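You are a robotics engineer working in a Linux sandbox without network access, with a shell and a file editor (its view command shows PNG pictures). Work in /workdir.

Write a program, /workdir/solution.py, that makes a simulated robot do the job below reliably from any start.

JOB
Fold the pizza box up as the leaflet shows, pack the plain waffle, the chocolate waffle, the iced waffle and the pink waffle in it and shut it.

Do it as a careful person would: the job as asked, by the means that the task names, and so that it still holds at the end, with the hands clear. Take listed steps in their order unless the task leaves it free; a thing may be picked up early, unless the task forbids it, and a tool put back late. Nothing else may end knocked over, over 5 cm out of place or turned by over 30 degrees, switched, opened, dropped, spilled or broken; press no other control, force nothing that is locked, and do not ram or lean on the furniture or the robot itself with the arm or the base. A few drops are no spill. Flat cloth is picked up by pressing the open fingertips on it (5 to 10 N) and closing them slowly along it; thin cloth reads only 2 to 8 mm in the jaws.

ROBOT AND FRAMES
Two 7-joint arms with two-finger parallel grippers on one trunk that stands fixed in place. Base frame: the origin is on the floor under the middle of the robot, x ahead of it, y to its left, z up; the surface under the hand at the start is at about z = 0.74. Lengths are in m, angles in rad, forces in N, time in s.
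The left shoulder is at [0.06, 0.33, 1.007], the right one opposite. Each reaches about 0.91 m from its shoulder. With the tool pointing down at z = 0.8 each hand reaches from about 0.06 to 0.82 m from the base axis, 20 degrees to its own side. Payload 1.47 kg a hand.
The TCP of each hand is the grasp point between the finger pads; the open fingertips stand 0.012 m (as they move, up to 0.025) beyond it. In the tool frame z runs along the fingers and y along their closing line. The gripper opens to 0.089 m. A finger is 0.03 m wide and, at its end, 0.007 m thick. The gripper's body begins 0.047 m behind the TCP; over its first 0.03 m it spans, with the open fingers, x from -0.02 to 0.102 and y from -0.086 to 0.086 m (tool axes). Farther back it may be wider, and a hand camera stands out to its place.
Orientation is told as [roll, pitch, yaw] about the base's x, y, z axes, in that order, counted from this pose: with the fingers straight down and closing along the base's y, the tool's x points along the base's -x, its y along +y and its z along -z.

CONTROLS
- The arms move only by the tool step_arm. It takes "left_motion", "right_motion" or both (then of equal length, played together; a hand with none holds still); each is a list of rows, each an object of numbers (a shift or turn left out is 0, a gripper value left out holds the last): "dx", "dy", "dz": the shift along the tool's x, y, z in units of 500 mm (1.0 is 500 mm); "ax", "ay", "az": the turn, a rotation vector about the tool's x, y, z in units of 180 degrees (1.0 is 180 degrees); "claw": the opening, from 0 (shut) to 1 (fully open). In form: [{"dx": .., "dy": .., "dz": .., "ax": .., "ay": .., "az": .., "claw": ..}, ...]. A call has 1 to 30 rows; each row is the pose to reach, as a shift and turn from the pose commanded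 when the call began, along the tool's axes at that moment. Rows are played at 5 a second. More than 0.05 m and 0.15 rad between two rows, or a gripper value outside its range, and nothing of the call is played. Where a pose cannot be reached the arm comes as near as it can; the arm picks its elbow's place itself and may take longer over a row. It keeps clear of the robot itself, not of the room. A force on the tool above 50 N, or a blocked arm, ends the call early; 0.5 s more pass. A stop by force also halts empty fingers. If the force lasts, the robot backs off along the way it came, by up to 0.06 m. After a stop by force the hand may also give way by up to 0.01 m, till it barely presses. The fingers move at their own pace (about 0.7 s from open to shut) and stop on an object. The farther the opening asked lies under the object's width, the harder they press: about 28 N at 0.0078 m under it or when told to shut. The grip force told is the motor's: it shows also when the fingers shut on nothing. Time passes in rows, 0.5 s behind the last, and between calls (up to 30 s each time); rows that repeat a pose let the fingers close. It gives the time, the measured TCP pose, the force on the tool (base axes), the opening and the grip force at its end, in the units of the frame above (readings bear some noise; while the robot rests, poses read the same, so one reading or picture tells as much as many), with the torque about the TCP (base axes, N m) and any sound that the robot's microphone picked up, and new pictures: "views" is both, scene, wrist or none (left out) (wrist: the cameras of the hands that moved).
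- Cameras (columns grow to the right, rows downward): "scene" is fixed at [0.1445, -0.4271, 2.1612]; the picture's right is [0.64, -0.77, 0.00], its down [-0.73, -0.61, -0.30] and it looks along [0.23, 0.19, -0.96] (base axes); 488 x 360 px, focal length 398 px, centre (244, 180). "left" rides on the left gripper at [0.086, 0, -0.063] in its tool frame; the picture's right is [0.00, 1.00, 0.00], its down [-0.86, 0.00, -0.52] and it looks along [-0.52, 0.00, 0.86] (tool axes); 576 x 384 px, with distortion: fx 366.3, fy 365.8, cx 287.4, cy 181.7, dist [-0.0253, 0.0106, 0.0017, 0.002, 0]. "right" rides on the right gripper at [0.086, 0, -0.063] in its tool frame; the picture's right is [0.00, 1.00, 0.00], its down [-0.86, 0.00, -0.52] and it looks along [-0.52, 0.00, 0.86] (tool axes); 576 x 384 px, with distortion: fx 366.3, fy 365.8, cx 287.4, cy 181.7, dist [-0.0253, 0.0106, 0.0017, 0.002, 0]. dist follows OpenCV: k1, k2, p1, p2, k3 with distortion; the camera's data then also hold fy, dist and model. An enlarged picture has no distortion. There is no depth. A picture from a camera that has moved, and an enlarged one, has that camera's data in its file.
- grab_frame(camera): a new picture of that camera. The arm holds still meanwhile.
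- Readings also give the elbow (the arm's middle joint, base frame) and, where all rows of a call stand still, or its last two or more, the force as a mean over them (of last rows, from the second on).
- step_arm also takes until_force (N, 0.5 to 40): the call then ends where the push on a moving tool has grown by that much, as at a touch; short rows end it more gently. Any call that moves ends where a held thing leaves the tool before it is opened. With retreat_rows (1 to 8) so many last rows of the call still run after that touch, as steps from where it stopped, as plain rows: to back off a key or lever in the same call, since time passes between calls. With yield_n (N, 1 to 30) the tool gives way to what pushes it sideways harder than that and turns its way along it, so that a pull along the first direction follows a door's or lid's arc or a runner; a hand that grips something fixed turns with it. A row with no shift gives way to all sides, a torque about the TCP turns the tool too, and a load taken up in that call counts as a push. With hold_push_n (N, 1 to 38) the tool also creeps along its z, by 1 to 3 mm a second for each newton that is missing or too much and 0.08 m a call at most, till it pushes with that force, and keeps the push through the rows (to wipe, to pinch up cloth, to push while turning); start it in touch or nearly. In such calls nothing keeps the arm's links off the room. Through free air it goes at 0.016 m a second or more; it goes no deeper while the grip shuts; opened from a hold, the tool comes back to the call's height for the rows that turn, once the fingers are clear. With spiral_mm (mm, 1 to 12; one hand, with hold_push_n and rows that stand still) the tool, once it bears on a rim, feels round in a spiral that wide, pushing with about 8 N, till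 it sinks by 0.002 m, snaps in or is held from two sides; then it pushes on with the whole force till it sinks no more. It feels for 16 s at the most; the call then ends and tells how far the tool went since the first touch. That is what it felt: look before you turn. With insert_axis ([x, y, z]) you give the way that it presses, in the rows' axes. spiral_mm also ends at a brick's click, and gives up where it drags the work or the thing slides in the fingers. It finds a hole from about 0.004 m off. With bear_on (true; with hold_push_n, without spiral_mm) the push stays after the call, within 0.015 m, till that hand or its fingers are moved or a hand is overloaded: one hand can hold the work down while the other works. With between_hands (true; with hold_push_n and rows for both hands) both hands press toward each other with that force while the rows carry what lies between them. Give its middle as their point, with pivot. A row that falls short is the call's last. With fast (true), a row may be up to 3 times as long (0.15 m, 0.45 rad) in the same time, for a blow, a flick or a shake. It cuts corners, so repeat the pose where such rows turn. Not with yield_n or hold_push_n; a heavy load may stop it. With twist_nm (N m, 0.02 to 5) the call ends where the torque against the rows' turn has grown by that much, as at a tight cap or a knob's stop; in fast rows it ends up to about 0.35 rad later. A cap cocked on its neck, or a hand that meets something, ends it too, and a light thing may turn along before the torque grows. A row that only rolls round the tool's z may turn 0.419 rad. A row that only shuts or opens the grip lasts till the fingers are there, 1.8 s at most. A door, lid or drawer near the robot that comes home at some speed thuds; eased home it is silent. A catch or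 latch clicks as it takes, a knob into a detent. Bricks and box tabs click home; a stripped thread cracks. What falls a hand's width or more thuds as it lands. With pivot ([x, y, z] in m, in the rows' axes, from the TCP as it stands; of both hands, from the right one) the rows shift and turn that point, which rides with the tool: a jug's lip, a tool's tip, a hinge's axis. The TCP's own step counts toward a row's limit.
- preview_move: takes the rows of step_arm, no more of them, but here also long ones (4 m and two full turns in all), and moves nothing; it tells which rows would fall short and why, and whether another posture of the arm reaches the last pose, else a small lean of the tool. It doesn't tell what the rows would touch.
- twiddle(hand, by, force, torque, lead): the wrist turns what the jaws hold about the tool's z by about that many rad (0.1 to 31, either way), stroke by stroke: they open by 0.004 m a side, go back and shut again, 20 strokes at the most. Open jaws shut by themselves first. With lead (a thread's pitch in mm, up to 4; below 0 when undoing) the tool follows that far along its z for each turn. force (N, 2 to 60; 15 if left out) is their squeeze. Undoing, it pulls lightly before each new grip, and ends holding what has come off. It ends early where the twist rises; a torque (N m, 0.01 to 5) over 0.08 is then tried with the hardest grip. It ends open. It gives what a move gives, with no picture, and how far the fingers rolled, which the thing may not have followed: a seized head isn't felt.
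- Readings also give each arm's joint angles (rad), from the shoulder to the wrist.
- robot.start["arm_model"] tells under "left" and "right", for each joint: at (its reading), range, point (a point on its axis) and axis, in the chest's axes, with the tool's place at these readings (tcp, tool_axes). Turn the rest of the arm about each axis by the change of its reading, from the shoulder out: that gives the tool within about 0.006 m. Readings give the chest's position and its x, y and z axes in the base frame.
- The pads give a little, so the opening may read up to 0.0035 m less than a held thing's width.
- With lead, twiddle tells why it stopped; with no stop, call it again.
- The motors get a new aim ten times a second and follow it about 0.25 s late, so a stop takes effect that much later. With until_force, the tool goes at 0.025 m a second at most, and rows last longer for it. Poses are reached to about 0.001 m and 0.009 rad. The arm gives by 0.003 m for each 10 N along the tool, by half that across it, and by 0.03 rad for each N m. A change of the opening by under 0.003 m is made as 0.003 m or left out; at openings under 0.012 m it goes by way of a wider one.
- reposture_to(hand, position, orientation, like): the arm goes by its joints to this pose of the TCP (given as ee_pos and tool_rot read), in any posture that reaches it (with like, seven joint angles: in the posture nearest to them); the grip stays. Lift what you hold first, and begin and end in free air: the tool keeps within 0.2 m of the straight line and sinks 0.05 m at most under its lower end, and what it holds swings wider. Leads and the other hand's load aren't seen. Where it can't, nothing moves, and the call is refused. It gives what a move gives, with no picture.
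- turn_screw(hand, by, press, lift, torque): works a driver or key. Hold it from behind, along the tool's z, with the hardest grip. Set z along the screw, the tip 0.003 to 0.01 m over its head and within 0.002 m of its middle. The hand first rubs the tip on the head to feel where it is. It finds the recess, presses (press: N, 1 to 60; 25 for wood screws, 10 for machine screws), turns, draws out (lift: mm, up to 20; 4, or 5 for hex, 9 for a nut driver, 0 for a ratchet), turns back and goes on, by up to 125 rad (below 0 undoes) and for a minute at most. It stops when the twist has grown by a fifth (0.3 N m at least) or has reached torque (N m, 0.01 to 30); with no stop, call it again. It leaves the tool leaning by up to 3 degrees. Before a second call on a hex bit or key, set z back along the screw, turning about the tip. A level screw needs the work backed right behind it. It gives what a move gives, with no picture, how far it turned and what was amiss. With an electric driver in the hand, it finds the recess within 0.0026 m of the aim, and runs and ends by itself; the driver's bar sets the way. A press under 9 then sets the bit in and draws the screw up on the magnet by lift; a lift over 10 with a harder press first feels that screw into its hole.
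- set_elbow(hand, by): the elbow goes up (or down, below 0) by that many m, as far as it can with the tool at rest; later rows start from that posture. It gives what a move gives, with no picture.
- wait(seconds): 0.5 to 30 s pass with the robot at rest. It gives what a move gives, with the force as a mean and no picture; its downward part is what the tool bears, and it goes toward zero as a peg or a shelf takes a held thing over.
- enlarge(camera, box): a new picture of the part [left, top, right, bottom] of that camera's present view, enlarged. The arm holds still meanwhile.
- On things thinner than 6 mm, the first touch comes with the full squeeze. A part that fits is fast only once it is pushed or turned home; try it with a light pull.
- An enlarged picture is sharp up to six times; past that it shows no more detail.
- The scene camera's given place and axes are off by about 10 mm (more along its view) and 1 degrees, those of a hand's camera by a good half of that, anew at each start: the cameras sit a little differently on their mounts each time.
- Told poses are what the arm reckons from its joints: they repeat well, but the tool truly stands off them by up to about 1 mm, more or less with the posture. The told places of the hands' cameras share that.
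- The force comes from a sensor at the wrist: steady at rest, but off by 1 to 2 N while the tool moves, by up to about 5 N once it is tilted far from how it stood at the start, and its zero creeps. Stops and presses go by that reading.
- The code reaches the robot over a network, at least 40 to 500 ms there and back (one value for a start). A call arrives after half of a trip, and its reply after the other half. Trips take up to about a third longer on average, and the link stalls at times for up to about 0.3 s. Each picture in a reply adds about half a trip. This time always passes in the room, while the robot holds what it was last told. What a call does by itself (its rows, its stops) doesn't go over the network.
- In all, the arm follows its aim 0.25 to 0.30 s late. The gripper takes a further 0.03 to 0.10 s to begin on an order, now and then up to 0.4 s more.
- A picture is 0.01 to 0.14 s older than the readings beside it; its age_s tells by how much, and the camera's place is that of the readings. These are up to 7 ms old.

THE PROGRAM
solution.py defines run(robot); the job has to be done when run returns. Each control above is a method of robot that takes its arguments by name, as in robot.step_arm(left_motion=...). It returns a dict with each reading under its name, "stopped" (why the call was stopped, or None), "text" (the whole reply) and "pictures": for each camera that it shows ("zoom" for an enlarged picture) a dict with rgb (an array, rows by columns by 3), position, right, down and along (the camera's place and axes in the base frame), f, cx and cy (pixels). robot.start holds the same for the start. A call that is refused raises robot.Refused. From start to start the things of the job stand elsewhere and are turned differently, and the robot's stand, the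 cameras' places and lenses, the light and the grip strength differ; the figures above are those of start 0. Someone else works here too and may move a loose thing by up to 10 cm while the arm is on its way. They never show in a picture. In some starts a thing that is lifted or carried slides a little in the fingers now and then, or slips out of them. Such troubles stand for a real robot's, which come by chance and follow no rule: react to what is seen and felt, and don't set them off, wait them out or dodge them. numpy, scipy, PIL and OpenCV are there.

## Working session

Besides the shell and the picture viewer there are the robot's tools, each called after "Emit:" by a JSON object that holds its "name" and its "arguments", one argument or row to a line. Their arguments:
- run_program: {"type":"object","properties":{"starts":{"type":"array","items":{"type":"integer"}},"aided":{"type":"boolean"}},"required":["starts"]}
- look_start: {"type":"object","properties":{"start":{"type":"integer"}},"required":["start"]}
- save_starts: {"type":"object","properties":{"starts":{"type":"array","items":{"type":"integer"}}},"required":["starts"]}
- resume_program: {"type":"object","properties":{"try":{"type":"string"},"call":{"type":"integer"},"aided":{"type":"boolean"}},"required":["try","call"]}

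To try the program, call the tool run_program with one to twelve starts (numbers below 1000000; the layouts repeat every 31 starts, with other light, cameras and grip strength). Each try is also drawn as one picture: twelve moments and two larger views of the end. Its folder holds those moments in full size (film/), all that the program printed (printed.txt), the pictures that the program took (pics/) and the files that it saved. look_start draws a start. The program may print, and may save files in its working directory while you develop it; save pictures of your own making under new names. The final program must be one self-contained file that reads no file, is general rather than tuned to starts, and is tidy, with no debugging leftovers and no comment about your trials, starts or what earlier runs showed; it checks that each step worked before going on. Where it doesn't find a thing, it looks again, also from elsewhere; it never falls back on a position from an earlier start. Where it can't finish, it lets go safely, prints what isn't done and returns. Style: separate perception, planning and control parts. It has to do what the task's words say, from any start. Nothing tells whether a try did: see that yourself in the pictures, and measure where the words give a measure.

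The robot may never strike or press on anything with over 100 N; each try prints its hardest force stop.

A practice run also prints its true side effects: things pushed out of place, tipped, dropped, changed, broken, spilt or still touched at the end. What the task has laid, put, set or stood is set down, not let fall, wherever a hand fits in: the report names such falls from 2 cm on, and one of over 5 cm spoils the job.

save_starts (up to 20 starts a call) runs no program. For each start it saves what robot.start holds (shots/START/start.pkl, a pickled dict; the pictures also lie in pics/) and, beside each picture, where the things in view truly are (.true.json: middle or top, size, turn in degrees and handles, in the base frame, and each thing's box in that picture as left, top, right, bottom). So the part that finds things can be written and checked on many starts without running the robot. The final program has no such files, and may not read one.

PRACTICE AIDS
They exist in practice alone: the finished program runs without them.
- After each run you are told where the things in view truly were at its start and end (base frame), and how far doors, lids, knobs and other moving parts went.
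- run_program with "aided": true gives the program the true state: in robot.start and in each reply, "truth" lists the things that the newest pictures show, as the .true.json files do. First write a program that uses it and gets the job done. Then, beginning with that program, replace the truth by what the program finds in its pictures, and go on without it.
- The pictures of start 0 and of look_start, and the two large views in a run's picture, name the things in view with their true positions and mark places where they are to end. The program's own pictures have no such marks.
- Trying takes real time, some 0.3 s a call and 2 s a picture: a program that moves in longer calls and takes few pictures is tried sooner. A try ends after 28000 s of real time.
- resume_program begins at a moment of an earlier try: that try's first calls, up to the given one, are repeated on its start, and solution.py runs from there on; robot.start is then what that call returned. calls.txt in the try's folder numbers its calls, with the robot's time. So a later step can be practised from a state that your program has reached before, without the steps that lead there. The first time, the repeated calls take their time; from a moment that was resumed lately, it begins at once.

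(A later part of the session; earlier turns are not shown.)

```bash
cd /workdir; cat src/a_geometry.py src/b_model.py
```

```text
"""Folds the pizza box as its leaflet shows, packs the four waffles in it and shuts it.

Lengths are in mm and angles in degrees, except where the robot itself is addressed.
The box's frame lies on the table under the middle of its base: v points to the front wall,
u across it (away from the robot). The parts: geometry, perception, planning, control, job.
"""
import itertools
import re
from contextlib import suppress
from dataclasses import dataclass, field, replace

import cv2
import numpy as np
from scipy import ndimage
from scipy.spatial.transform import Rotation

# ======================================================================== geometry

U, V, UP = np.eye(3)
ZERO = np.zeros(3)
TABLE_Z = 740.0
HANDS = ("left", "right")
OTHER = {"left": "right", "right": "left"}
SIDE = {"left": 1, "right": -1}
FULL_GAP = 88.8
FINGERS_DOWN = np.diag([-1.0, 1.0, -1.0])


class Trouble(Exception):
    """A step did not go as it should."""


class Shortfall(Trouble):
    """An arm could not reach its aim, though nothing stopped it."""


def vec(*values):
    return np.array(values, float)


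def unit(vector):
    return np.asarray(vector, float) / np.linalg.norm(vector)


def heading(angle):
    """The plane unit vector at that angle."""
    return vec(np.cos(np.radians(angle)), np.sin(np.radians(angle)))


def angle_of(vector):
    return np.degrees(np.arctan2(vector[1], vector[0]))


def wrap(angle, period=360.0):
    return (angle + period / 2) % period - period / 2


def turn_by(rotation_vector):
    return Rotation.from_rotvec(rotation_vector, degrees=True).as_matrix()


def turn_of(matrix):
    return Rotation.from_matrix(matrix).as_rotvec(degrees=True)


def tool_axes(along, camera_side):
    """Axes of a tool whose fingers point `along` and whose camera stands out to `camera_side`."""
    z = unit(along)
    x = unit(camera_side - z * (camera_side @ z))
    return np.column_stack([x, np.cross(z, x), z])


def leaning(lean, toward, camera_side):
    """Axes of a downward tool whose body leans by `lean` to the level direction `toward`."""
    return tool_axes(-UP - np.tan(np.radians(lean)) * toward, camera_side)


def fingertip(gap):
    """How far the fingertips stand beyond the tool's centre point at that opening."""
    return np.sqrt(55.0 ** 2 - (gap / 2 - 9.0) ** 2) - 29.3


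@dataclass(frozen=True)
class Way:
    """A hand's aim: the tool's point `tip` (tool axes) is at `point` and bears `force` (N) there."""
    point: np.ndarray
    axes: np.ndarray
    tip: np.ndarray = field(default_factory=ZERO.copy)
    gap: float = 0.0
    force: np.ndarray = field(default_factory=ZERO.copy)

    @property
    def tcp(self):
        return self.point - self.axes @ self.tip

    def but(self, **changes):
        return replace(self, **changes)

    def shifted(self, shift):
        return self.but(point=self.point + shift)

    def lifted(self, height):
        return self.but(point=self.point + UP * height, force=ZERO)

    def about(self, tip):
        return self.but(point=self.point + self.axes @ (tip - self.tip), tip=tip)

    def toward(self, goal, share):
        here = self.about(goal.tip)
        return Way(here.point + (goal.point - here.point) * share,
                   here.axes @ turn_by(turn_of(here.axes.T @ goal.axes) * share), goal.tip,
                   here.gap + (goal.gap - here.gap) * share, here.force + (goal.force - here.force) * share)


@dataclass(frozen=True)
class Frame:
    """A place and a turn on the table."""
    x: float
    y: float
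    turn: float

    @property
    def origin(self):
        return vec(self.x, self.y, TABLE_Z)

    @property
    def axes(self):
        cos, sin = heading(self.turn)
        return np.array([[cos, -sin, 0], [sin, cos, 0], [0, 0, 1]])

    def outer(self, points):
        return points @ self.axes.T + self.origin

    def inner(self, points):
        return (points - self.origin) @ self.axes

    def carry(self, way):
        """The same way, told in the robot's frame."""
        return way.but(point=self.outer(way.point), axes=self.axes @ way.axes, force=self.axes @ way.force)

    def place(self, inner):
        """A frame that is given within this one, told in the robot's frame."""
        return Frame(*self.outer(vec(inner.x, inner.y, 0))[:2], self.turn + inner.turn)

    def within(self, outer):
        """This frame, told within another."""
        return Frame(*outer.inner(self.origin)[:2], self.turn - outer.turn)

    def toward(self, goal, share):
        return Frame(self.x + (goal.x - self.x) * share, self.y + (goal.y - self.y) * share,
                     self.turn + wrap(goal.turn - self.turn) * share)

    def apart(self, other):
        """The distance and the angle between two frames."""
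        return np.hypot(self.x - other.x, self.y - other.y), abs(wrap(self.turn - other.turn))


# The blank, as it lies flat: creases and cut edges.
CARD = 3.0
HALF_WIDTH, HALF_LENGTH, WALL = 101.5, 106.6, 48.2
EAR_CREASE = 103.0
WALL_TOP, INNER_WALL = 6.7, 46.3
LID_HALF_WIDTH, LID_LENGTH, WING = 97.2, 202.8, 39.7
INNER_CREASE = HALF_LENGTH + WALL + WALL_TOP
LID_CREASE = -HALF_LENGTH - WALL
FLAP_CREASE = LID_CREASE - LID_LENGTH

# A waffle has three by five pockets; a topping leaves one end row bare. Its frame has u across it and v along it.
WAFFLES = ("plain", "chocolate", "iced", "pink")
WAFFLE_WIDTH, WAFFLE_LENGTH, WAFFLE_HEIGHT = 52.0, 78.0, 19.0
POCKET_PITCH = vec(16.0, 14.8)
BOARD_WIDTH, BOARD_LENGTH, BOARD_HEIGHT = 185.0, 270.0, 8.0


@dataclass(frozen=True)
class Panel:
    """A piece of the blank: what it hangs on, a point of that crease, the way out from it, its outline."""
    parent: str
    crease: tuple
    outward: np.ndarray
    outline: list


def _panels():
    def mirrored(half):
        return half + [(-u, v) for u, v in reversed(half)]

    def strip(half_width, start, end):
        return mirrored([(half_width, start), (half_width, end)])

    inner_end = INNER_CREASE + INNER_WALL
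    panels = {
        "base": Panel("", (0, 0), V, strip(HALF_WIDTH, -HALF_LENGTH, HALF_LENGTH)),
        "front wall": Panel("base", (0, HALF_LENGTH), V, strip(HALF_WIDTH, HALF_LENGTH, HALF_LENGTH + WALL)),
        "wall top": Panel("front wall", (0, HALF_LENGTH + WALL), V, strip(99, HALF_LENGTH + WALL, INNER_CREASE)),
        "inner wall": Panel("wall top", (0, INNER_CREASE), V, mirrored(
            [(99, INNER_CREASE), (96, inner_end), (73, inner_end), (70, inner_end + 3), (41, inner_end + 3), (38, inner_end)])),
        "back wall": Panel("base", (0, -HALF_LENGTH), -V, strip(HALF_WIDTH, LID_CREASE, -HALF_LENGTH)),
        "lid": Panel("back wall", (0, LID_CREASE), -V, strip(LID_HALF_WIDTH, FLAP_CREASE, LID_CREASE)),
        "flap": Panel("lid", (0, FLAP_CREASE), -V, mirrored([(92, FLAP_CREASE), (80, FLAP_CREASE - 39)])),
    }
    rim = HALF_WIDTH + WALL
    for name, s in (("far", 1), ("near", -1)):
        def sided(outline):
            return [(s * u, v) for u, v in outline]

        panels[name + " side"] = Panel("base", (s * HALF_WIDTH, 0), s * U, sided(
            [(HALF_WIDTH, -EAR_CREASE), (rim, -EAR_CREASE), (rim, EAR_CREASE), (HALF_WIDTH, EAR_CREASE)]))
        for end, t, tip in ((" front ear", 1, 163.6), (" back ear", -1, 159.0)):
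            panels[name + end] = Panel(name + " side", (0, t * EAR_CREASE), t * V, sided(
                [(103, t * EAR_CREASE), (148, t * EAR_CREASE), (148, t * (tip - 20)), (138, t * tip), (103, t * tip)]))
        panels[name + " wing"] = Panel("lid", (s * LID_HALF_WIDTH, 0), s * U, sided(
            [(LID_HALF_WIDTH, -160), (109, -164.5), (119.5, -175.5), (LID_HALF_WIDTH + WING, -205.5),
             (LID_HALF_WIDTH + WING, -335), (LID_HALF_WIDTH, -350.8)]))
    return panels


PANELS = _panels()


def placements(folds):
    """Each panel's turn and shift from its flat place, for the given crease angles."""
    placed = {"": (np.eye(3), ZERO)}
    for name, panel in PANELS.items():
        turn, shift = placed[panel.parent]
        if folds.get(name):
            pivot = vec(*panel.crease, CARD / 2)
            own = turn_by(np.cross(panel.outward, UP) * folds[name])
            turn, shift = turn @ own, turn @ (pivot - own @ pivot) + shift
        placed[name] = turn, shift
    return placed


def at_height(outline, height):
    return np.column_stack([np.asarray(outline, float), np.full(len(outline), float(height))])


def rectangle(width, length, middle=0.0):
    return at_height([(a * width / 2, middle + b * length / 2) for a, b in ((1, 1), (-1, 1), (-1, -1), (1, -1))], 0)


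def faces(folds):
    """Both faces of every panel, as polygons in the box's frame."""
    placed = placements(folds)
    return [at_height(panel.outline, z) @ placed[name][0].T + placed[name][1] for name, panel in PANELS.items() for z in (0, CARD)]


def along_outline(outline, spacing):
    """Points along a polygon, clear of its corners, and the direction at each."""
    points, directions = [], []
    for start, end in zip(np.array(outline, float), np.roll(outline, -1, axis=0)):
        count = int(np.linalg.norm(end - start) // spacing)
        points += [start + (end - start) * (k + 0.5) / count for k in range(count)]
        directions += [unit(end - start)] * count
    return np.array(points), np.array(directions)
```

```bash
cd /workdir; cat src/c_perception.py
```

```text
# ====================================================================== perception

@dataclass
class Calibration:
    """What is known of a camera: its mounting error (a shift and a turn in its own axes), and how it shows the wood."""
    mount: np.ndarray = field(default_factory=lambda: np.zeros(6))
    wood_colour: np.ndarray = field(default_factory=lambda: vec(164, 84, 62))


class View:
    """A picture and its camera."""
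    # Against the table's wood, as logarithms: green over red, blue over green, brightness.
    TINTS = {"wood": (0, 0, 0), "plain": (0.24, -0.58, 0.03), "chocolate": (0.2, -0.03, -0.84), "iced": (0.57, 0.12, 0.67),
             "pink": (0.12, 0.23, 0.35), "board": (0.52, 0.14, -0.23), "card": (0.4, -0.22, 0.41), "finger": (0.55, 0.2, -1.2)}

    def __init__(self, camera, picture, calibration):
        self.camera, self.calibration = camera, calibration
        self.rgb = np.asarray(picture["rgb"], np.float32)
        self.told_place = np.array(picture["position"]) * 1000
        self.told_axes = Rotation.from_matrix(np.column_stack([picture[key] for key in ("right", "down", "along")])).as_matrix()
        self.focal = vec(picture["f"], picture.get("fy", picture["f"]))
        self.centre = vec(picture["cx"], picture["cy"]) - 0.5
        self.lens = picture.get("dist", np.zeros(5))
        red, green, blue = np.moveaxis(cv2.GaussianBlur(self.rgb, (0, 0), 0.8) + 1, 2, 0)
        self.wood = (green < 0.62 * red) & (green > 0.25 * red) & (blue > 0.55 * green) & (blue < green) & (red > 40)
        self.card = (green > 0.63 * red) & (green < 0.93 * red) & (blue > 0.42 * green) & (blue < 0.76 * green) & (red > 55)
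        self.dark = np.maximum(red, green) < 55
        if self.wood.mean() > 0.15:
            calibration.wood_colour = np.median(self.rgb[self.wood], axis=0)
        self.wood_colour = calibration.wood_colour

    def project(self, points, mount=None):
        """The pixels of points in the robot's frame; far outside the picture for those out of sight."""
        mount = self.calibration.mount if mount is None else mount
        seen = ((points - self.told_place) @ self.told_axes - mount[:3]) @ turn_by(mount[3:])
        depth = np.maximum(seen[..., 2], 1.0)
        x, y = np.clip(seen[..., 0] / depth, -3, 3), np.clip(seen[..., 1] / depth, -3, 3)
        k1, k2, p1, p2, k3 = self.lens
        square = np.minimum(x * x + y * y, 1.5)
        radial = 1 + square * (k1 + square * (k2 + square * k3))
        bent = np.stack([x * radial + 2 * p1 * x * y + p2 * (square + 2 * x * x),
                         y * radial + 2 * p2 * x * y + p1 * (square + 2 * y * y)], axis=-1)
        return bent * self.focal + self.centre

    def inside(self, pixels, margin=0):
        size = vec(*self.rgb.shape[1::-1])
        return np.all((pixels >= margin) & (pixels <= size - 1 - margin), axis=-1)

    @staticmethod
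    def sample(image, pixels):
        """The image's values at an array of pixels (rows, columns, 2); zero outside."""
        return cv2.remap(image.astype(np.float32), pixels.astype(np.float32), None, cv2.INTER_LINEAR)

    def silhouette(self, polygons):
        mask = np.zeros(self.rgb.shape[:2], np.uint8)
        for polygon in polygons:
            cv2.fillPoly(mask, [np.round(self.project(polygon) * 16).astype(np.int32)], 1, shift=4)
        return mask

    def cardness(self):
        """A mix of the colours that is zero on the wood and on grey, and grows with the share of card."""
        weights = np.cross(self.wood_colour, np.ones(3))
        return self.rgb @ (weights / weights[1]).astype(np.float32)

    def nearest_tint(self, colours, names):
        """For each colour, the number of the name whose tint is most like it."""
        red, green, blue = np.moveaxis(np.log((colours + 8) / (self.wood_colour + 8)), -1, 0)
        tint = np.stack([green - red, blue - green, (red + green + blue) / 3], axis=-1)
        return np.argmin([np.linalg.norm((tint - self.TINTS[name]) * (1, 1, 0.35), axis=-1) for name in names], axis=0)

    def tints(self, grid, height):
        """For each known tint, the cells of a level plane that show it."""
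        pixels = self.project(grid.points(height))
        colours = cv2.GaussianBlur(self.sample(cv2.GaussianBlur(self.rgb, (0, 0), 1), pixels), (0, 0), 3 / grid.cell)
        nearest = self.nearest_tint(colours, self.TINTS)
        return {name: (nearest == i) & self.inside(pixels) for i, name in enumerate(self.TINTS)}

    def relief(self, grid, height):
        """The fine light and shade on a level plane, scaled to its own contrast."""
        def blurred(image, width):
            return cv2.GaussianBlur(image, (0, 0), width / grid.cell)

        level = np.log(self.sample(self.rgb.mean(axis=2), self.project(grid.points(height))) + 8)
        detail = blurred(level, 1) - blurred(level, 5)
        return detail / np.sqrt(blurred(detail ** 2, 5) + 0.03 ** 2)


@dataclass(frozen=True)
class Grid:
    """Square cells on a level plane: rows along x, columns along y."""
    x: float
    y: float
    rows: int
    columns: int
    cell: float

    @classmethod
    def around(cls, point, reach, cell):
        count = int(2 * reach / cell) + 1
        return cls(point[0] - reach, point[1] - reach, count, count, cell)

    def points(self, height=0.0):
        rows, columns = np.mgrid[:self.rows, :self.columns]
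        return np.dstack([self.x + rows * self.cell, self.y + columns * self.cell, np.full(rows.shape, TABLE_Z + height)])

    def index(self, points):
        return (points[..., :2] - (self.x, self.y)) / self.cell

    def lookup(self, image, points):
        rows, columns = np.moveaxis(np.round(self.index(points)).astype(int), -1, 0)
        return image[np.clip(rows, 0, self.rows - 1), np.clip(columns, 0, self.columns - 1)]

    def mask(self, polygons):
        mask = np.zeros((self.rows, self.columns), np.uint8)
        for polygon in polygons:
            cv2.fillPoly(mask, [np.round(self.index(polygon)[:, ::-1] * 16).astype(np.int32)], 1, shift=4)
        return mask


TABLE_GRID = Grid(100.0, -950.0, 276, 426, 4.0)


def best_match(grid, layers, pattern, reach, turns, within=np.inf):
    """The frame in which the stamps `pattern(grid, frame)` agree best with the layers, and the share that agrees.

    With `within`, only frames that near to the grid's middle count.
    """
    stamp_grid = Grid.around(ZERO, round(reach / grid.cell) * grid.cell, grid.cell)
    cells = grid.points()
    allowed = np.linalg.norm(cells - cells.mean(axis=(0, 1)), axis=2) <= within
    best = (-np.inf, None)
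    for turn in turns:
        stamps = np.array(pattern(stamp_grid, Frame(0, 0, turn)), np.float32)
        score = sum(cv2.filter2D(layer.astype(np.float32), -1, stamp, borderType=cv2.BORDER_CONSTANT) for layer, stamp in zip(layers, stamps))
        score = np.where(allowed, score / stamps.clip(0).sum(), -np.inf)
        place = np.unravel_index(np.argmax(score), score.shape)
        if score[place] > best[0]:
            best = (score[place], Frame(*cells[place][:2], turn))
    return best[1], best[0]


def search_box(views, folds, turns):
    """Roughly where the box is, from the patch that it covers on the table."""
    evidence = np.zeros((TABLE_GRID.rows, TABLE_GRID.columns), np.float32)
    for view in views:
        pixels = view.project(TABLE_GRID.points())
        evidence += view.sample(view.card, pixels) - view.sample(view.wood, pixels)
    polygons = faces(folds)

    def pattern(grid, frame):
        mask = grid.mask([frame.outer(polygon) for polygon in polygons])
        return [1.7 * mask - 0.7 * ndimage.binary_dilation(mask, iterations=10)]

    return best_match(TABLE_GRID, [np.clip(evidence, -1, 1)], pattern, 460, turns)


class Rim:
    """Points of the box's outline in one view, and where the picture shows them."""
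    SAMPLES = {name: along_outline(panel.outline, 5.0) for name, panel in PANELS.items()}

    def __init__(self, view, frame, folds, search):
        self.view = view
        placed = placements(folds)
        mask = view.silhouette([frame.outer(polygon) for polygon in faces(folds)])
        found = [self._outer_points(name, frame, placed[name], mask, side) for name in PANELS for side in (1, -1)]
        self.names, self.flat, pixels, self.normals = (np.concatenate(part) for part in zip(*found))
        self.expected = self.names
        shift, clear = self._edges(pixels, search) if len(pixels) else (np.zeros(0), np.zeros(0, bool))
        self.targets = (pixels + self.normals * shift[:, None])[clear]
        self.names, self.flat, self.normals = self.names[clear], self.flat[clear], self.normals[clear]

    def _outer_points(self, name, frame, placement, mask, side):
        def shown(flat):
            return self.view.project(frame.outer(flat @ placement[0].T + placement[1]))

        points, directions = self.SAMPLES[name]
        under, over = at_height(points, 0), at_height(points, CARD)
        tangents = shown(at_height(points + directions, CARD)) - shown(over)
        normals = side * tangents[:, ::-1] * (1, -1) / (np.linalg.norm(tangents, axis=1, keepdims=True) + 1e-9)
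        flat = np.where((((shown(over) - shown(under)) * normals).sum(axis=1) > 0)[:, None], over, under)
        pixels = shown(flat)
        covered = self.view.sample(mask, pixels[:, None] + normals[:, None] * vec(-3, 1.8, 5)[:, None])
        keep = (covered[:, 0] > 0.9) & (covered[:, 1] < 0.4) & (covered[:, 2] < 0.1) & self.view.inside(pixels, 8)
        return np.full(keep.sum(), name, object), flat[keep], pixels[keep], normals[keep]

    def _edges(self, pixels, search):
        """How far along each normal the card ends, and whether that edge is clear to see."""
        view, gap = self.view, 6
        offsets = np.arange(-search - gap / 2, search + gap / 2 + 0.1, 0.5)
        path = pixels[:, None] + self.normals[:, None] * offsets[:, None]
        level = view.sample(view.cardness(), path)
        card = view.sample(view.card, path)
        backdrop = view.sample(~view.card & ~view.dark, path)
        inner, outer = level[:, :-2 * gap], level[:, 2 * gap:]
        clear = (card[:, :-2 * gap] > 0.5) & (backdrop[:, 2 * gap:] > 0.5) & (inner > 1.8 * outer)
        slope = level[:, gap - 2:-gap - 2] - level[:, gap + 2:2 - gap]
        best = np.argmax(slope * clear * (1 - 0.3 * np.abs(offsets[gap:-gap]) / search), axis=1)
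        rows = np.arange(len(pixels))
        window = level[rows[:, None], best[:, None] + np.arange(2 * gap + 1)]
        share = np.clip((window - window[:, -1:]) / np.maximum(window[:, :1] - window[:, -1:], 1e-3), 0, 1)
        return offsets[best] + 0.5 * (share.sum(axis=1) - 0.5), clear[rows, best]

    def misses(self, frame, placed, mount):
        points = np.empty_like(self.flat)
        for name in set(self.names):
            own = self.names == name
            points[own] = self.flat[own] @ placed[name][0].T + placed[name][1]
        return ((self.view.project(frame.outer(points), mount) - self.targets) * self.normals).sum(axis=1)


@dataclass(frozen=True)
class Sighting:
    """Where the box stands, how it is folded, and how well that fits the pictures."""
    frame: Frame
    folds: dict
    agreement: float = 0.0


def fit_box(views, frame, folds, loose=(), cameras=(), searches=(14, 7, 3, 2)):
    """Fits the box's outline to the views: its frame, the `loose` creases and the mounts of `cameras`."""
    calibrations, expected = {view.camera: view.calibration for view in views}, dict(folds)
    spread = np.r_[50, 50, 10, np.full(len(loose), 8.0), np.tile(vec(6, 6, 8, 0.7, 0.7, 0.7), len(cameras))]
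    prior = np.r_[frame.x, frame.y, frame.turn, [expected.get(name, 0.0) for name in loose], np.zeros(6 * len(cameras))]
    values = np.r_[prior[:3 + len(loose)], np.ravel([calibrations[camera].mount for camera in cameras])]

    def unpack(values):
        mounts = dict(zip(cameras, values[3 + len(loose):].reshape(-1, 6)))
        return Frame(*values[:3]), {**expected, **dict(zip(loose, values[3:]))}, mounts

    def misses(values):
        frame, folds, mounts = unpack(values)
        placed = placements(folds)
        return np.concatenate([rim.misses(frame, placed, mounts.get(rim.view.camera)) for rim in rims])

    for search in searches:
        frame, folds, _ = unpack(values)
        rims = [Rim(view, frame, folds, search) for view in views]
        for _ in range(4):
            miss = misses(values)
            slopes = np.column_stack([(misses(values + step) - miss) * 1e3 for step in np.diag(spread * 1e-3)])
            weights = 0.25 / (1 + (miss / (0.25 * search)) ** 2) ** 2
            normal = slopes.T @ (slopes * weights[:, None]) + np.eye(len(values))
            values = values - spread * np.linalg.solve(normal, slopes.T @ (weights * miss) + (values - prior) / spread)
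        for camera, mount in unpack(values)[2].items():
            calibrations[camera].mount = mount
    agreement = (np.abs(misses(values)) < 1.2).sum() / max(150, sum(len(rim.expected) for rim in rims))
    return Sighting(*unpack(values)[:2], agreement)


def likeliest(views, sightings):
    """Of several sightings, the one whose outline takes in the most card and the least else; the earlier, if in doubt."""
    worth = {"card": 1.0, "plain": 1.0, "chocolate": 0.0, "finger": 0.0, "board": -0.3, "iced": -0.5, "pink": -0.5, "wood": -1.0}
    weights = [vec(*worth.values())[view.nearest_tint(cv2.GaussianBlur(view.rgb, (0, 0), 1), worth)] * ~view.dark for view in views]

    def score(seen):
        polygons = [seen.frame.outer(polygon) for polygon in faces(seen.folds)]
        return sum((view.silhouette(polygons) * weight).sum() for view, weight in zip(views, weights))

    return sightings[int(np.argmax([score(seen) - 3 * rank for rank, seen in enumerate(sightings)]))]


def rib_stamp(grid, frame):
    """The light and shade of a waffle's top."""
    places = frame.inner(grid.points())[..., :2]
    on_top = np.all(np.abs(places) < vec(WAFFLE_WIDTH, WAFFLE_LENGTH) / 2 - 1, axis=2)
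    return -np.cos(2 * np.pi * places / POCKET_PITCH).sum(axis=2) * on_top


def waffle_masks(name, grid, frame):
    """The cells of a waffle's coated part, of its bare end and of a ring around it."""
    whole, end, around = (grid.mask([frame.outer(rectangle(*size))]).astype(float) for size in (
        (WAFFLE_WIDTH, WAFFLE_LENGTH), (WAFFLE_WIDTH, 18, 30), (WAFFLE_WIDTH + 24, WAFFLE_LENGTH + 24)))
    bare = whole * end * (name != "plain")
    return whole - bare, bare, around - whole


@dataclass(frozen=True)
class Waffle:
    """Where a waffle lies, and how high its underside is over the table."""
    frame: Frame
    floor: float


def in_sight(view, points, box):
    """Which points lie in the picture, and not behind a wall of the box."""
    def in_box(points):
        return np.abs(box.inner(points)[..., :2] + (0, 3)).max(axis=-1) < 100

    at_rim = points + (view.told_place - points) * (TABLE_Z + WALL + 2 - points[..., 2:]).clip(0) / (view.told_place[2] - points[..., 2:])
    return view.inside(view.project(points)) & (in_box(at_rim) == in_box(points))


def on_ribs(view, frame, height, turns):
    """The frame nearby that lies best on the ribs."""
    grid = Grid.around(frame.origin, 62, 1.0)
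    return best_match(grid, [view.relief(grid, height)], lambda grid, frame: [rib_stamp(grid, frame)], 48, frame.turn + turns, within=7)[0]


def on_pockets(view, frame, height, box):
    """Shifts the frame by whole pockets to where it has one at every place.

    Also gives how clearly those show, the share of them that is in sight, and the colour of the middle rows.
    """
    def means(values):
        return values.reshape(5, 8, 9, 8, -1).mean(axis=(1, 3))

    phases = np.moveaxis(np.mgrid[-20:20, -36:36] + 0.5, 0, 2) / 8
    points = frame.outer(phases * POCKET_PITCH @ np.eye(2, 3) + UP * height)
    colours = view.sample(cv2.GaussianBlur(view.rgb, (0, 0), 0.8), view.project(points))
    depth = means(-np.log(colours.mean(axis=2, keepdims=True) + 8) * np.cos(2 * np.pi * phases)).min(axis=2)
    shown = means(in_sight(view, points, box))[..., 0]
    clearness = np.where(shown > 0.7, np.clip(depth / 0.06, 0, 1), 0.6)
    windows = [np.s_[u:u + 3, v:v + 5] for u in range(3) for v in range(5)]
    best = max(windows, key=lambda window: clearness[window].mean() + clearness[window].mean(axis=0).min())
    shift = vec(best[0].start - 1, best[1].start - 2) * POCKET_PITCH
    return frame.place(Frame(*shift, 0)), clearness[best].mean(), shown[best].mean(), means(colours)[best][:, 1:4].mean(axis=(0, 1))


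def find_waffle(view, name, near, reach, box, floor=None):
    """The waffle, if the view shows all of it, with its colour and its pockets, within `reach` of `near`."""
    def pattern(grid, frame):
        coated, bare, ring = waffle_masks(name, grid, frame)
        return [coated, -bare - 0.6 * ring, bare, -coated - bare, rib_stamp(grid, frame)]

    grid, height = Grid.around(near, reach + 60, 2.0), WAFFLE_HEIGHT + (CARD if floor is None else floor)
    shown = in_sight(view, grid.points(height), box)
    tints = {key: cells & shown for key, cells in view.tints(grid, height - 3).items()}
    coat = tints[name] | (tints["board"] | tints["finger"]) & (name == "chocolate")
    ground = (tints["wood"] | tints["card"] | tints["board"]) & ~coat
    frame, _ = best_match(grid, [coat, tints[name], tints["plain"], ground, view.relief(grid, height) * shown], pattern, 66,
                          range(0, 180 if name == "plain" else 360, 5))
    if floor is None:
        ring = waffle_masks(name, grid, frame)[2] > 0
        on_table = tints["wood"][ring].sum() > tints["board"][ring].sum()
        floor = CARD if np.abs(box.inner(frame.origin)).max() < HALF_WIDTH else 0.0 if on_table else BOARD_HEIGHT
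    height = floor + WAFFLE_HEIGHT
    frame, clearness, share, colour = on_pockets(view, on_ribs(view, frame, height, np.arange(-6, 6.1, 2)), height, box)
    SCORES[:] = share, WAFFLES[view.nearest_tint(colour, WAFFLES)] == name, clearness
    if clearness < 0.38 or share < 0.85 or WAFFLES[view.nearest_tint(colour, WAFFLES)] != name:
        return None
    return Waffle(on_ribs(view, frame, height, np.arange(-2, 2.1, 1)), floor)


SCORES = []


class Room:
    """The table and what else stands on it, as signed distances on TABLE_GRID."""

    def __init__(self, views, box):
        grid = TABLE_GRID
        ahead = grid.points()[..., 0]
        wood, top = np.zeros((2, *ahead.shape), bool)
        for view in views:
            shown = (view.sample(view.wood, view.project(grid.points())) > 0.5) & ~view.tints(grid, 0)["board"]
            shown = ndimage.binary_opening(shown, iterations=2)
            may_be_table_front = (view.told_place[0] < ahead) & (ahead < 470)
            wood, top = wood | shown, top | shown & ~may_be_table_front
        blank = ndimage.binary_dilation(grid.mask([box.frame.outer(polygon) for polygon in faces(box.folds)]), iterations=2)
        parts, _ = ndimage.label(wood | blank)
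        wood &= parts == grid.lookup(parts, box.frame.origin)
        cells = grid.points()[wood & top][:, :2].astype(np.float32)
        table = grid.mask([cv2.convexHull(cells)[:, 0]]) > 0
        self.right_end = float(cells[:, 1].min())
        self.within_table = -self._distance(table)
        self.board, self.board_match = self.search_board(views, grid)
        self.place_board(self.board)
        patches, _ = ndimage.label(ndimage.binary_opening(
            table & ~wood & ~blank & (self.from_board > 22) & (ahead > cells[:, 0].min() + 150), iterations=4))
        tall = (patches > 0) & (np.bincount(patches.ravel())[patches] > (120 / grid.cell) ** 2)
        self.from_stand = self._distance(np.maximum.accumulate(tall, axis=0))

    @staticmethod
    def search_board(views, grid):
        """The waffles' board: a dark grey rectangle with wood around it."""
        tints = [view.tints(grid, BOARD_HEIGHT) for view in views]
        grey, wood = (np.clip(sum(tint[name].astype(int) - tint[other] for tint in tints), 0, 1)
                      for name, other in (("board", "wood"), ("wood", "board")))

        def pattern(grid, frame):
            inner, whole, around = (grid.mask([frame.outer(rectangle(BOARD_WIDTH + more, BOARD_LENGTH + more))]).astype(float)
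                                    for more in (-40, 0, 40))
            return [2 * whole - inner - around, around - 2 * whole]

        return best_match(grid, [grey, wood], pattern, 192, range(0, 180, 4))

    def place_board(self, frame):
        self.board = frame
        self.from_board = self._distance(TABLE_GRID.mask([frame.outer(rectangle(BOARD_WIDTH, BOARD_LENGTH))]) > 0)

    def clearance(self, points):
        """How far each point stays from the board with its waffles, from the leaning stand and from the table's right end."""
        height = points[..., 2] - TABLE_Z
        return np.minimum.reduce([np.maximum(TABLE_GRID.lookup(self.from_board, points), height - 30) - 8,
                                  TABLE_GRID.lookup(self.from_stand, points) + 0.45 * height - 15, points[..., 1] - self.right_end - 15])

    @staticmethod
    def _distance(mask):
        if not mask.any():
            return np.full(mask.shape, 1000.0)
        return (ndimage.distance_transform_edt(~mask) - ndimage.distance_transform_edt(mask)) * TABLE_GRID.cell
```

```bash
cd /workdir; sed -n 1,330p src/d_planning.py
```

```text
# ======================================================================== planning

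SHOULDER = {"left": vec(60, 330, 1007), "right": vec(60, -330, 1007)}
EASY_SPAN = {"left": 445, "right": 275}
BRACING_REACH = 730.0
TIP, TIP_HALF_WIDTH, TIP_HALF_THICKNESS = 25.3, 15.5, 6.3
TIP_MIDDLE = vec(0, 0, TIP)
EYE = vec(86, 0, -63)
EYE_AXES = np.column_stack([V, unit([-0.856, 0, -0.517]), unit([-0.517, 0, 0.856])])


def hand_parts(gap):
    """The hand as boxes in tool axes: (lowest corner, highest corner)."""
    half, tip = gap / 2, fingertip(gap)
    parts = [((-14, -52 - 0.39 * gap, -70), (14, 52 + 0.39 * gap, tip - 60)),
             ((-38, -52, -160), (38, 52, -47)), ((-57, -16, -120), (-33, 16, -80)),
             ((76, -18, -97), (111, 18, -64)), ((38, -10, -125), (90, 10, -90)), ((-48, -48, -300), (48, 48, -160))]
    for thickness, start, end in ((6.3, 8, 0), (13, 46, 8), (36, 60, 46)):
        parts += [((-15.5, half, tip - start), (15.5, half + thickness, tip - end)),
                  ((-15.5, -half - thickness, tip - start), (15.5, -half, tip - end))]
    return np.array(parts, float)


def hand_points(way, spacing):
    """Points all over the hand."""
    clouds = [np.stack(np.meshgrid(*[np.linspace(a, b, int(np.ceil((b - a) / spacing)) + 1) for a, b in zip(low, high)]), -1).reshape(-1, 3)
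              for low, high in hand_parts(way.gap)]
    return np.concatenate(clouds) @ way.axes.T + way.tcp


def wrist_span(hand, tcp, along):
    """How far the wrist is from the shoulder."""
    flange = tcp - 247 * along - SHOULDER[hand]
    axial = (flange * along).sum(axis=-1)
    radial = np.sqrt(np.maximum((flange ** 2).sum(axis=-1) - axial ** 2, 0))
    return np.hypot(axial, radial - 76)


def spare_reach(hand, tcp, along, least=215.0):
    """By how much the wrist stays within the span that the arm can give it, and out of the other arm's way."""
    span = wrist_span(hand, tcp, along)
    across = np.linalg.norm((tcp - 247 * along - SHOULDER[OTHER[hand]])[..., :2], axis=-1)
    return np.minimum.reduce([640 - span, span - least, across - 310])


def viewing(eye, target, top, gap=0.0):
    """The way that has the hand's camera at `eye`, looking at `target` with `top` upward in the picture."""
    along = unit(target - eye)
    down = unit(along * (top @ along) - top)
    return Way(eye, np.column_stack([np.cross(down, along), down, along]) @ EYE_AXES.T, EYE, gap)


def watching(hand, target, top, height=380.0, aside=ZERO, gap=0.0):
    """The hand's camera above `target`, or as nearly above it as the arm is at ease."""
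    outward = unit((target - SHOULDER[hand]) * (1, 1, 0))
    ways = [viewing(target + aside + UP * height + outward * shift, target, top, gap) for shift in sorted(range(-480, 240, 30), key=abs)]
    return max(ways, key=lambda way: min(spare_reach(hand, way.tcp, way.axes[:, 2], EASY_SPAN[hand]), 25))


def resting(hand):
    return watching(hand, vec(500, SIDE[hand] * 440, TABLE_Z), U, 450)


def lean_and_roll(hand, way):
    """The tool's lean as a rotation vector in the upright tool's axes, and how far its camera is turned from pointing away from the shoulder."""
    across = np.cross(-UP, way.axes[:, 2])
    sine = np.linalg.norm(across)
    lean = across / max(sine, 1e-9) * np.degrees(np.arctan2(sine, -way.axes[2, 2]))
    upright = turn_by(-lean) @ way.axes
    return lean @ upright, wrap(angle_of(upright[:, 0]) - angle_of(way.tcp - SHOULDER[hand]))


def raised(way, height):
    return way.about(ZERO).lifted(max(0.0, TABLE_Z + height - way.tcp[2]))


def within_reach(hand, way):
    """The way, drawn in toward the shoulder if the arm would be stretched."""
    excess = max(0.0, wrist_span(hand, way.tcp, way.axes[:, 2]) - 622)
    return way.shifted(-1.15 * excess * unit((way.tcp - SHOULDER[hand]) * (1, 1, 0)))


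def route(hand, here, goal, height):
    """Up to `height` over the table, across and down, with the wrist rolling the way that its stops allow."""
    start, end = raised(here, height), raised(goal, height)
    (first_lean, first_roll), (last_lean, last_roll) = lean_and_roll(hand, start), lean_and_roll(hand, end)
    count = int(max(abs(last_roll - first_roll) / 40, np.linalg.norm(last_lean - first_lean) / 15, np.linalg.norm(end.point - start.point) / 130)) + 1
    ways = [start]
    for share in np.arange(1, count + 1) / count:
        way = start.toward(end, share)
        camera_side = vec(*heading(angle_of(way.point - SHOULDER[hand]) + first_roll + (last_roll - first_roll) * share), 0)
        ways.append(way.but(axes=tool_axes(-UP, camera_side) @ turn_by(first_lean + (last_lean - first_lean) * share)))
    return [within_reach(hand, way) for way in ways] + [goal]


@dataclass(frozen=True)
class Stroke:
    """Ways for one or both hands, played in rows of `step` mm, with that share of the force in the pinning hand.

    At its end the finger may bear on a cut edge, and so tell where that is, or the jaws may have to hold the card.
    """
    ways: dict
    step: float
    pinning: float = 1.0
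    feels_edge: bool = False
    feels_card: bool = False


@dataclass(frozen=True)
class Step:
    """One fold: `worker` plays the strokes while the other hand pins the box down with `grip`.

    A stretched arm can't brace hard, so a grip is best kept within `grip_reach` of its shoulder.
    A step that latches is done only when so many `clicks` have been heard; one that `settles` may be done though broken off.
    """
    name: str
    worker: str
    grip: Way
    strokes: list
    result: dict
    grip_reach: float = np.inf
    clicks: int = 0
    settles: bool = False


def pin(hand, u, v, press, lean):
    """The fingertip pressed into the card, with the hand leaning to its own side and so out of the way."""
    toward = V * SIDE[hand]
    if lean > 36:
        return Way(vec(u, v, 0), leaning(lean, toward, -toward), vec(-TIP_HALF_WIDTH, 0, TIP), force=UP * press)
    return Way(vec(u, v, 0), leaning(lean, toward, U), vec(0, -SIDE[hand] * TIP_HALF_THICKNESS, TIP), force=UP * press)


class Hinged:
    """Ways for the narrow side of the right hand's shut fingers at a panel that is hinged on the table."""
    YIELD_MOMENT = 330.0

    def __init__(self, crease, outward, width, camera_side, dodge=0):
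        self.crease, self.outward, self.width = vec(*crease, 0), outward, width
        self.axes = turn_by(U * dodge) @ leaning(1, outward, camera_side)
        self.tip = vec(-(outward @ camera_side) * TIP_HALF_WIDTH, TIP_HALF_THICKNESS * (dodge > 0), TIP)

    def way(self, out, height, outward_force=0.0, upward_force=0.0):
        return Way(self.crease + self.outward * out + UP * height, self.axes, self.tip,
                   force=self.outward * outward_force + UP * upward_force)

    def arc(self, angle, radius, aside, edgewise=0.0, bending=0.0):
        along, across = heading(angle), heading(angle - 90)
        return self.way(*(radius * along + aside * across + (0, CARD / 2)), *(edgewise * along + bending * across))

    def meet(self, press):
        """Down to the table beside the cut edge, and hard against that edge."""
        edge = self.width
        return [self.way(edge + 6, 0), self.way(edge + 6, 0, 0, 3), self.way(edge, 0, 2, 3),
                self.way(edge, 0, press / 2, 3), self.way(edge, 0.3, press, 2)]

    def lift(self, press):
        """Takes the edge up by friction, far enough for the finger to get under it afterwards."""
        bending = self.YIELD_MOMENT / self.width
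        return [self.arc(angle, self.width, 1.2, press, bending * min(angle / 18, 1)) for angle in (4, 10, 18, 27, 36, 45)]

    def leave(self):
        return self.way(self.width + 6, self.width * 0.71)

    def on_face(self, angle, load):
        radius = self.width * np.interp(angle, (90, 120), (0.68, 0.88))
        return self.arc(angle, radius, CARD / 2, 0, load * np.interp(angle, (135, 140, 146, 155), (200, 400, 800, 1100)) / radius)

    def sweep(self, top):
        """From under the edge over to `top`, well past where the crease is to come to rest."""
        ways = [self.way(self.width - 2, 3)]
        for angle in (30, 45, 60, 75):
            cos, sin = heading(angle)
            ways.append(self.way(self.width * cos + 1.5 * sin, self.width * (sin - 0.3), 0.8 * self.YIELD_MOMENT / self.width))
        return ways + [self.on_face(angle, 1) for angle in (90, 105, 120, 135, 140, 146, 155, top) if 90 <= angle <= top]

    def retreat(self, top):
        return [self.on_face(angle, 0) for angle in (140, 120, 105, 90) if angle < top] + [self.way(self.width + 6, 30)]


def raise_panel(name, grip, lifted, swept, press, top, rest):
    def stroke(ways, step, **options):
        return Stroke({"right": ways}, step, **options)

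    return Step(name, "right", grip, [
        stroke([lifted.way(lifted.width + 6, 70), lifted.way(lifted.width + 6, 5)], 30), stroke(lifted.meet(press), 4, feels_edge=True),
        stroke(lifted.lift(press), 3), stroke([lifted.leave()], 5), stroke([swept.way(swept.width + 6, 3)], 30),
        stroke(swept.sweep(top), 6), stroke(swept.retreat(top) + [swept.way(swept.width + 6, 70)], 14)], {name: rest},
        BRACING_REACH if lifted.outward[0] < 0 else np.inf)


SIGN = {"near": -1, "far": 1}


def side_step(which, lean):
    s = SIGN[which]
    step = raise_panel(which + " side", pin("left", 0, 50, 28, lean), Hinged((s * HALF_WIDTH, 24), s * U, WALL, U),
                       Hinged((s * HALF_WIDTH, -40), s * U, WALL, U, 8), 20, 166, 90)
    return replace(step, result={**step.result, which + " front ear": -41, which + " back ear": -41})


def wing_step(which, lean):
    s = SIGN[which]
    return raise_panel(which + " wing", pin("left", min(s * 25, 0), -220, 27, lean), Hinged((s * LID_HALF_WIDTH, -250), s * U, WING, U),
                       Hinged((s * LID_HALF_WIDTH, -300), s * U, WING, U, 8), 21, 172, 98)


def flap_step(lean):
    flap = Hinged((0, FLAP_CREASE), -V, 39, -V)
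    return raise_panel("flap", pin("left", 0, -220, 25, lean), flap, flap, 20, 76, 38)


def ear_step(which, end, lean):
    """Swings an ear in round its upright crease, and then sets the side that it hangs on upright again."""
    s, t = SIGN[which], 1 if end == "front" else -1
    worker = "left" if t > 0 else "right"
    grip = pin("right", 0, -70, 22, 28) if t > 0 else pin("left", 0, 15, 22, 26)
    axes = leaning(lean, unit([-1, t, 0]), U)
    finger = np.array([(x, y, z) for x in (-15.5, 15.5) for y, z in ((-8, 0), (8, 0), (-8, -30), (8, -30))]) @ axes.T

    def pushing(angle, clear=0):
        cos, sin = heading(angle)
        along, normal = vec(-s * sin, t * cos, 0), vec(s * cos, t * sin, 0)
        weights = np.exp(-(finger @ normal) / 4)
        contact = vec(s * 103, t * EAR_CREASE, 22) + 38 * along + (CARD / 2 + clear) * normal
        return Way(contact - weights @ finger / weights.sum() * (1, 1, 0), axes, TIP_MIDDLE)

    def stroke(ways, step):
        return Stroke({worker: ways}, step)

    start = pushing(-45, 14)
    back = [pushing(angle) for angle in (141, 114, 87, 60)]
    strokes = [stroke([start.lifted(50), start], 30), stroke([pushing(angle) for angle in (*range(-45, 91, 15), 105, 126, 147, 168, 168)], 8),
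               stroke(back + [back[-1].lifted(50)], 15)]
    if t > 0:
        nudge = Way(vec(s * (HALF_WIDTH - 3 + TIP_HALF_WIDTH), 70, 31), axes, TIP_MIDDLE)
        beside = nudge.shifted(s * U * 28)
        strokes += [stroke([beside.lifted(40), beside], 30), stroke([nudge, nudge], 6), stroke([beside, beside.lifted(40)], 30)]
    return Step(f"{which} {end} ear", worker, grip, strokes, {f"{which} {end} ear": 90})


def front_point(wall, top, inner, radius, aside):
    """(v, z) of a point on the inner wall, `radius` from its crease, for those three crease angles."""
    angle = wall + top + inner
    return vec(HALF_LENGTH, CARD / 2) + WALL * heading(wall) + WALL_TOP * heading(wall + top) + radius * heading(angle) + aside * heading(angle - 90)


def front_step():
    """Stands the front wall up, rolls its inner wall over the ears and presses the tabs into their slots."""
    grip = pin("right", 0, -70, 31, 36)

    def finger(place, edge, force=(0, 0), lean=1):
        return Way(vec(0, *place), leaning(lean, V, -V), vec(edge * TIP_HALF_WIDTH, 0, TIP), force=vec(0, *force))

    def stroke(ways, step, **options):
        return Stroke({"left": ways}, step, **options)

    def lifting(angle):
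        top = min(angle / 2, 14 - max(angle - 28, 0) * 0.15)
        return finger(front_point(0, top, angle - top, INNER_WALL, 1.2), 1, 18 * heading(angle) + 6.6 * min(angle / 30, 1) * heading(angle - 90))

    def under(wall, top, inner):
        place = front_point(wall, top, inner, INNER_WALL, 1.5) - 10 * heading(max(wall + top + inner, 72))
        return finger(place, 1, (2.5, -1.5), 20)

    def on(wall, top, inner, radius, press, lean, edge, direction):
        return finger(front_point(wall, top, inner, radius, 1.5), edge, press * heading(direction), lean)

    def on_top(height, press=0):
        return finger((101, height), 0, (0, press), 0)

    edge = INNER_CREASE + INNER_WALL
    return Step("front wall", "left", grip, [
        stroke([finger((edge + 6, 70), 1), finger((edge + 6, 5), 1)], 30),
        stroke([finger((edge + 6, 0), 1), finger((edge + 6, 0), 1, (0, 3)), finger((edge, 0), 1, (2, 3)),
                finger((edge, 0), 1, (9, 3)), finger((edge, 0.3), 1, (18, 2))], 4, feels_edge=True),
        stroke([lifting(angle) for angle in (4, 10, 18, 28, 38, 48, 56, 63)], 3),
        stroke([finger((edge, 36), 1), finger((edge + 6, 20), 1, lean=8), finger((edge + 6, 7), 1, lean=8)], 8),
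        stroke([finger((edge - 4, 7), 1, lean=8), under(4, 4, 26), under(8, 5, 31), under(18, 7, 36), under(30, 7, 38)], 5),
        stroke([on(48, 8, 38, 36, 2.5, 25, 1, 10), on(70, 8, 38, 36, 2.5, 25, 1, 20), on(91, 9, 38, 36, 3.5, 25, 1, 30)], 7),
        stroke([on(91, 14, 49, 5.5, 14, 25, -1, 64), on(91, 20, 44, 5.5, 22, 25, -1, 65)], 3),
        stroke([on(91, 35, 36, 5.5, 20, 25, -1, 72), on(91, 50, 34, 5.5, 16, 22, -1, 85),
                on(91, 70, 33, 6, 14, 18, -1, 90), on(91, 88, 33, 7, 13, 14, -1, 90)], 2),
        stroke([on(91, 95, 40, 13, 11, 8, -1, 100), on(91, 98, 50, 22, 9, 2, -1, 118), on(91, 98, 58, 32, 6, -3, -1, 135),
                finger((80, 5), -1, (-6, 1), -5)], 3),
        stroke([finger((v, 5.5), -1, (-press, -0.25 * press), -5)
                for v, press in ((82, 12), (84, 17), (88, 21), (93, 22), (97, 22))], 1.2, pinning=0.78),
        stroke([finger((95, 5.5), -1, lean=-5), finger((90, 15), -1, lean=0), finger((90, 60), -1, lean=0), on_top(60)], 10),
        stroke([on_top(51.5), on_top(51.5, 20)], 3),
        stroke([on_top(52), on_top(75)], 10)], {"front wall": 90, "wall top": 90, "inner wall": 90}, clicks=2)


def lid_point(wall, lid, radius, aside):
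    """A point on the lid's middle line, `radius` from its crease, for those two crease angles."""
    place = vec(-HALF_LENGTH, CARD / 2) + WALL * heading(180 - wall) + radius * heading(180 - wall - lid) + aside * heading(270 - wall - lid)
    return vec(0, *place)


def on_flap(wall, lid, gap=0.0, back=0.0, pull=0.0, lean=None):
    """The jaws round the flap, which serves as the lid's handle."""
    axes = leaning(-20 + 0.68 * (wall + lid) if lean is None else lean, V, U)
    return Way(lid_point(wall, lid, LID_LENGTH, 0), axes, vec(0, 0, 34 + back), gap, vec(0, *(-pull * heading(180 - wall - lid))))


def lid_step(lay_flat):
    """Creases the back wall by standing the lid up; then lays it flat for the wings, or leaves it leaning back."""
    grip = pin("left", 0, 15, 18, 26)

    def stroke(ways, step=15, **options):
        return Stroke({"right": ways}, step, **options)

    strokes = [stroke([on_flap(0, 0, 49, 80), on_flap(0, 0, 49, 40)], 30), stroke([on_flap(0, 0, 49), on_flap(0, 0), on_flap(0, 0), on_flap(0, 0)]),
               stroke([on_flap(wall, lid, pull=2) for wall, lid in ((4, 3), (10, 7), (20, 8), (30, 7))]
                      + [on_flap(wall, 5, pull=1) for wall in (45, 60, 75, 92, 92)], feels_card=True)]
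    if lay_flat:
        strokes.append(stroke([on_flap(wall, 0) for wall in (75, 60, 45, 30, 15)] + [on_flap(0, 0, lean=-5), on_flap(0, 0, lean=8)], 25))
        strokes.append(stroke([on_flap(0, 0, 44, lean=0), on_flap(0, 0, 49, lean=0), on_flap(0, 0, 49, 70, lean=0)]))
        return Step("back wall", "right", grip, strokes, {"flap": 47, "back wall": 4})
    strokes += [stroke([on_flap(wall, 0) for wall in (75, 60, 45, 35)], 25), stroke([on_flap(35, 0, 44), on_flap(35, 0, 49), on_flap(35, 0, 49, 60)])]
    return Step("lid", "right", grip, strokes, {"back wall": 28}, settles=True)


def shut_step(lid_rest, sideways):
    """The right hand pushes the lid over, against the left as a stop; the left then tucks the flap in."""
    def tilted(lean, camera_side):
        return turn_by(-V * sideways) @ leaning(lean, V, camera_side)

    def pusher(point, lean, force=ZERO):
        return Way(point, leaning(lean, V, U), vec(0, -TIP_HALF_THICKNESS, TIP), force=force)
```

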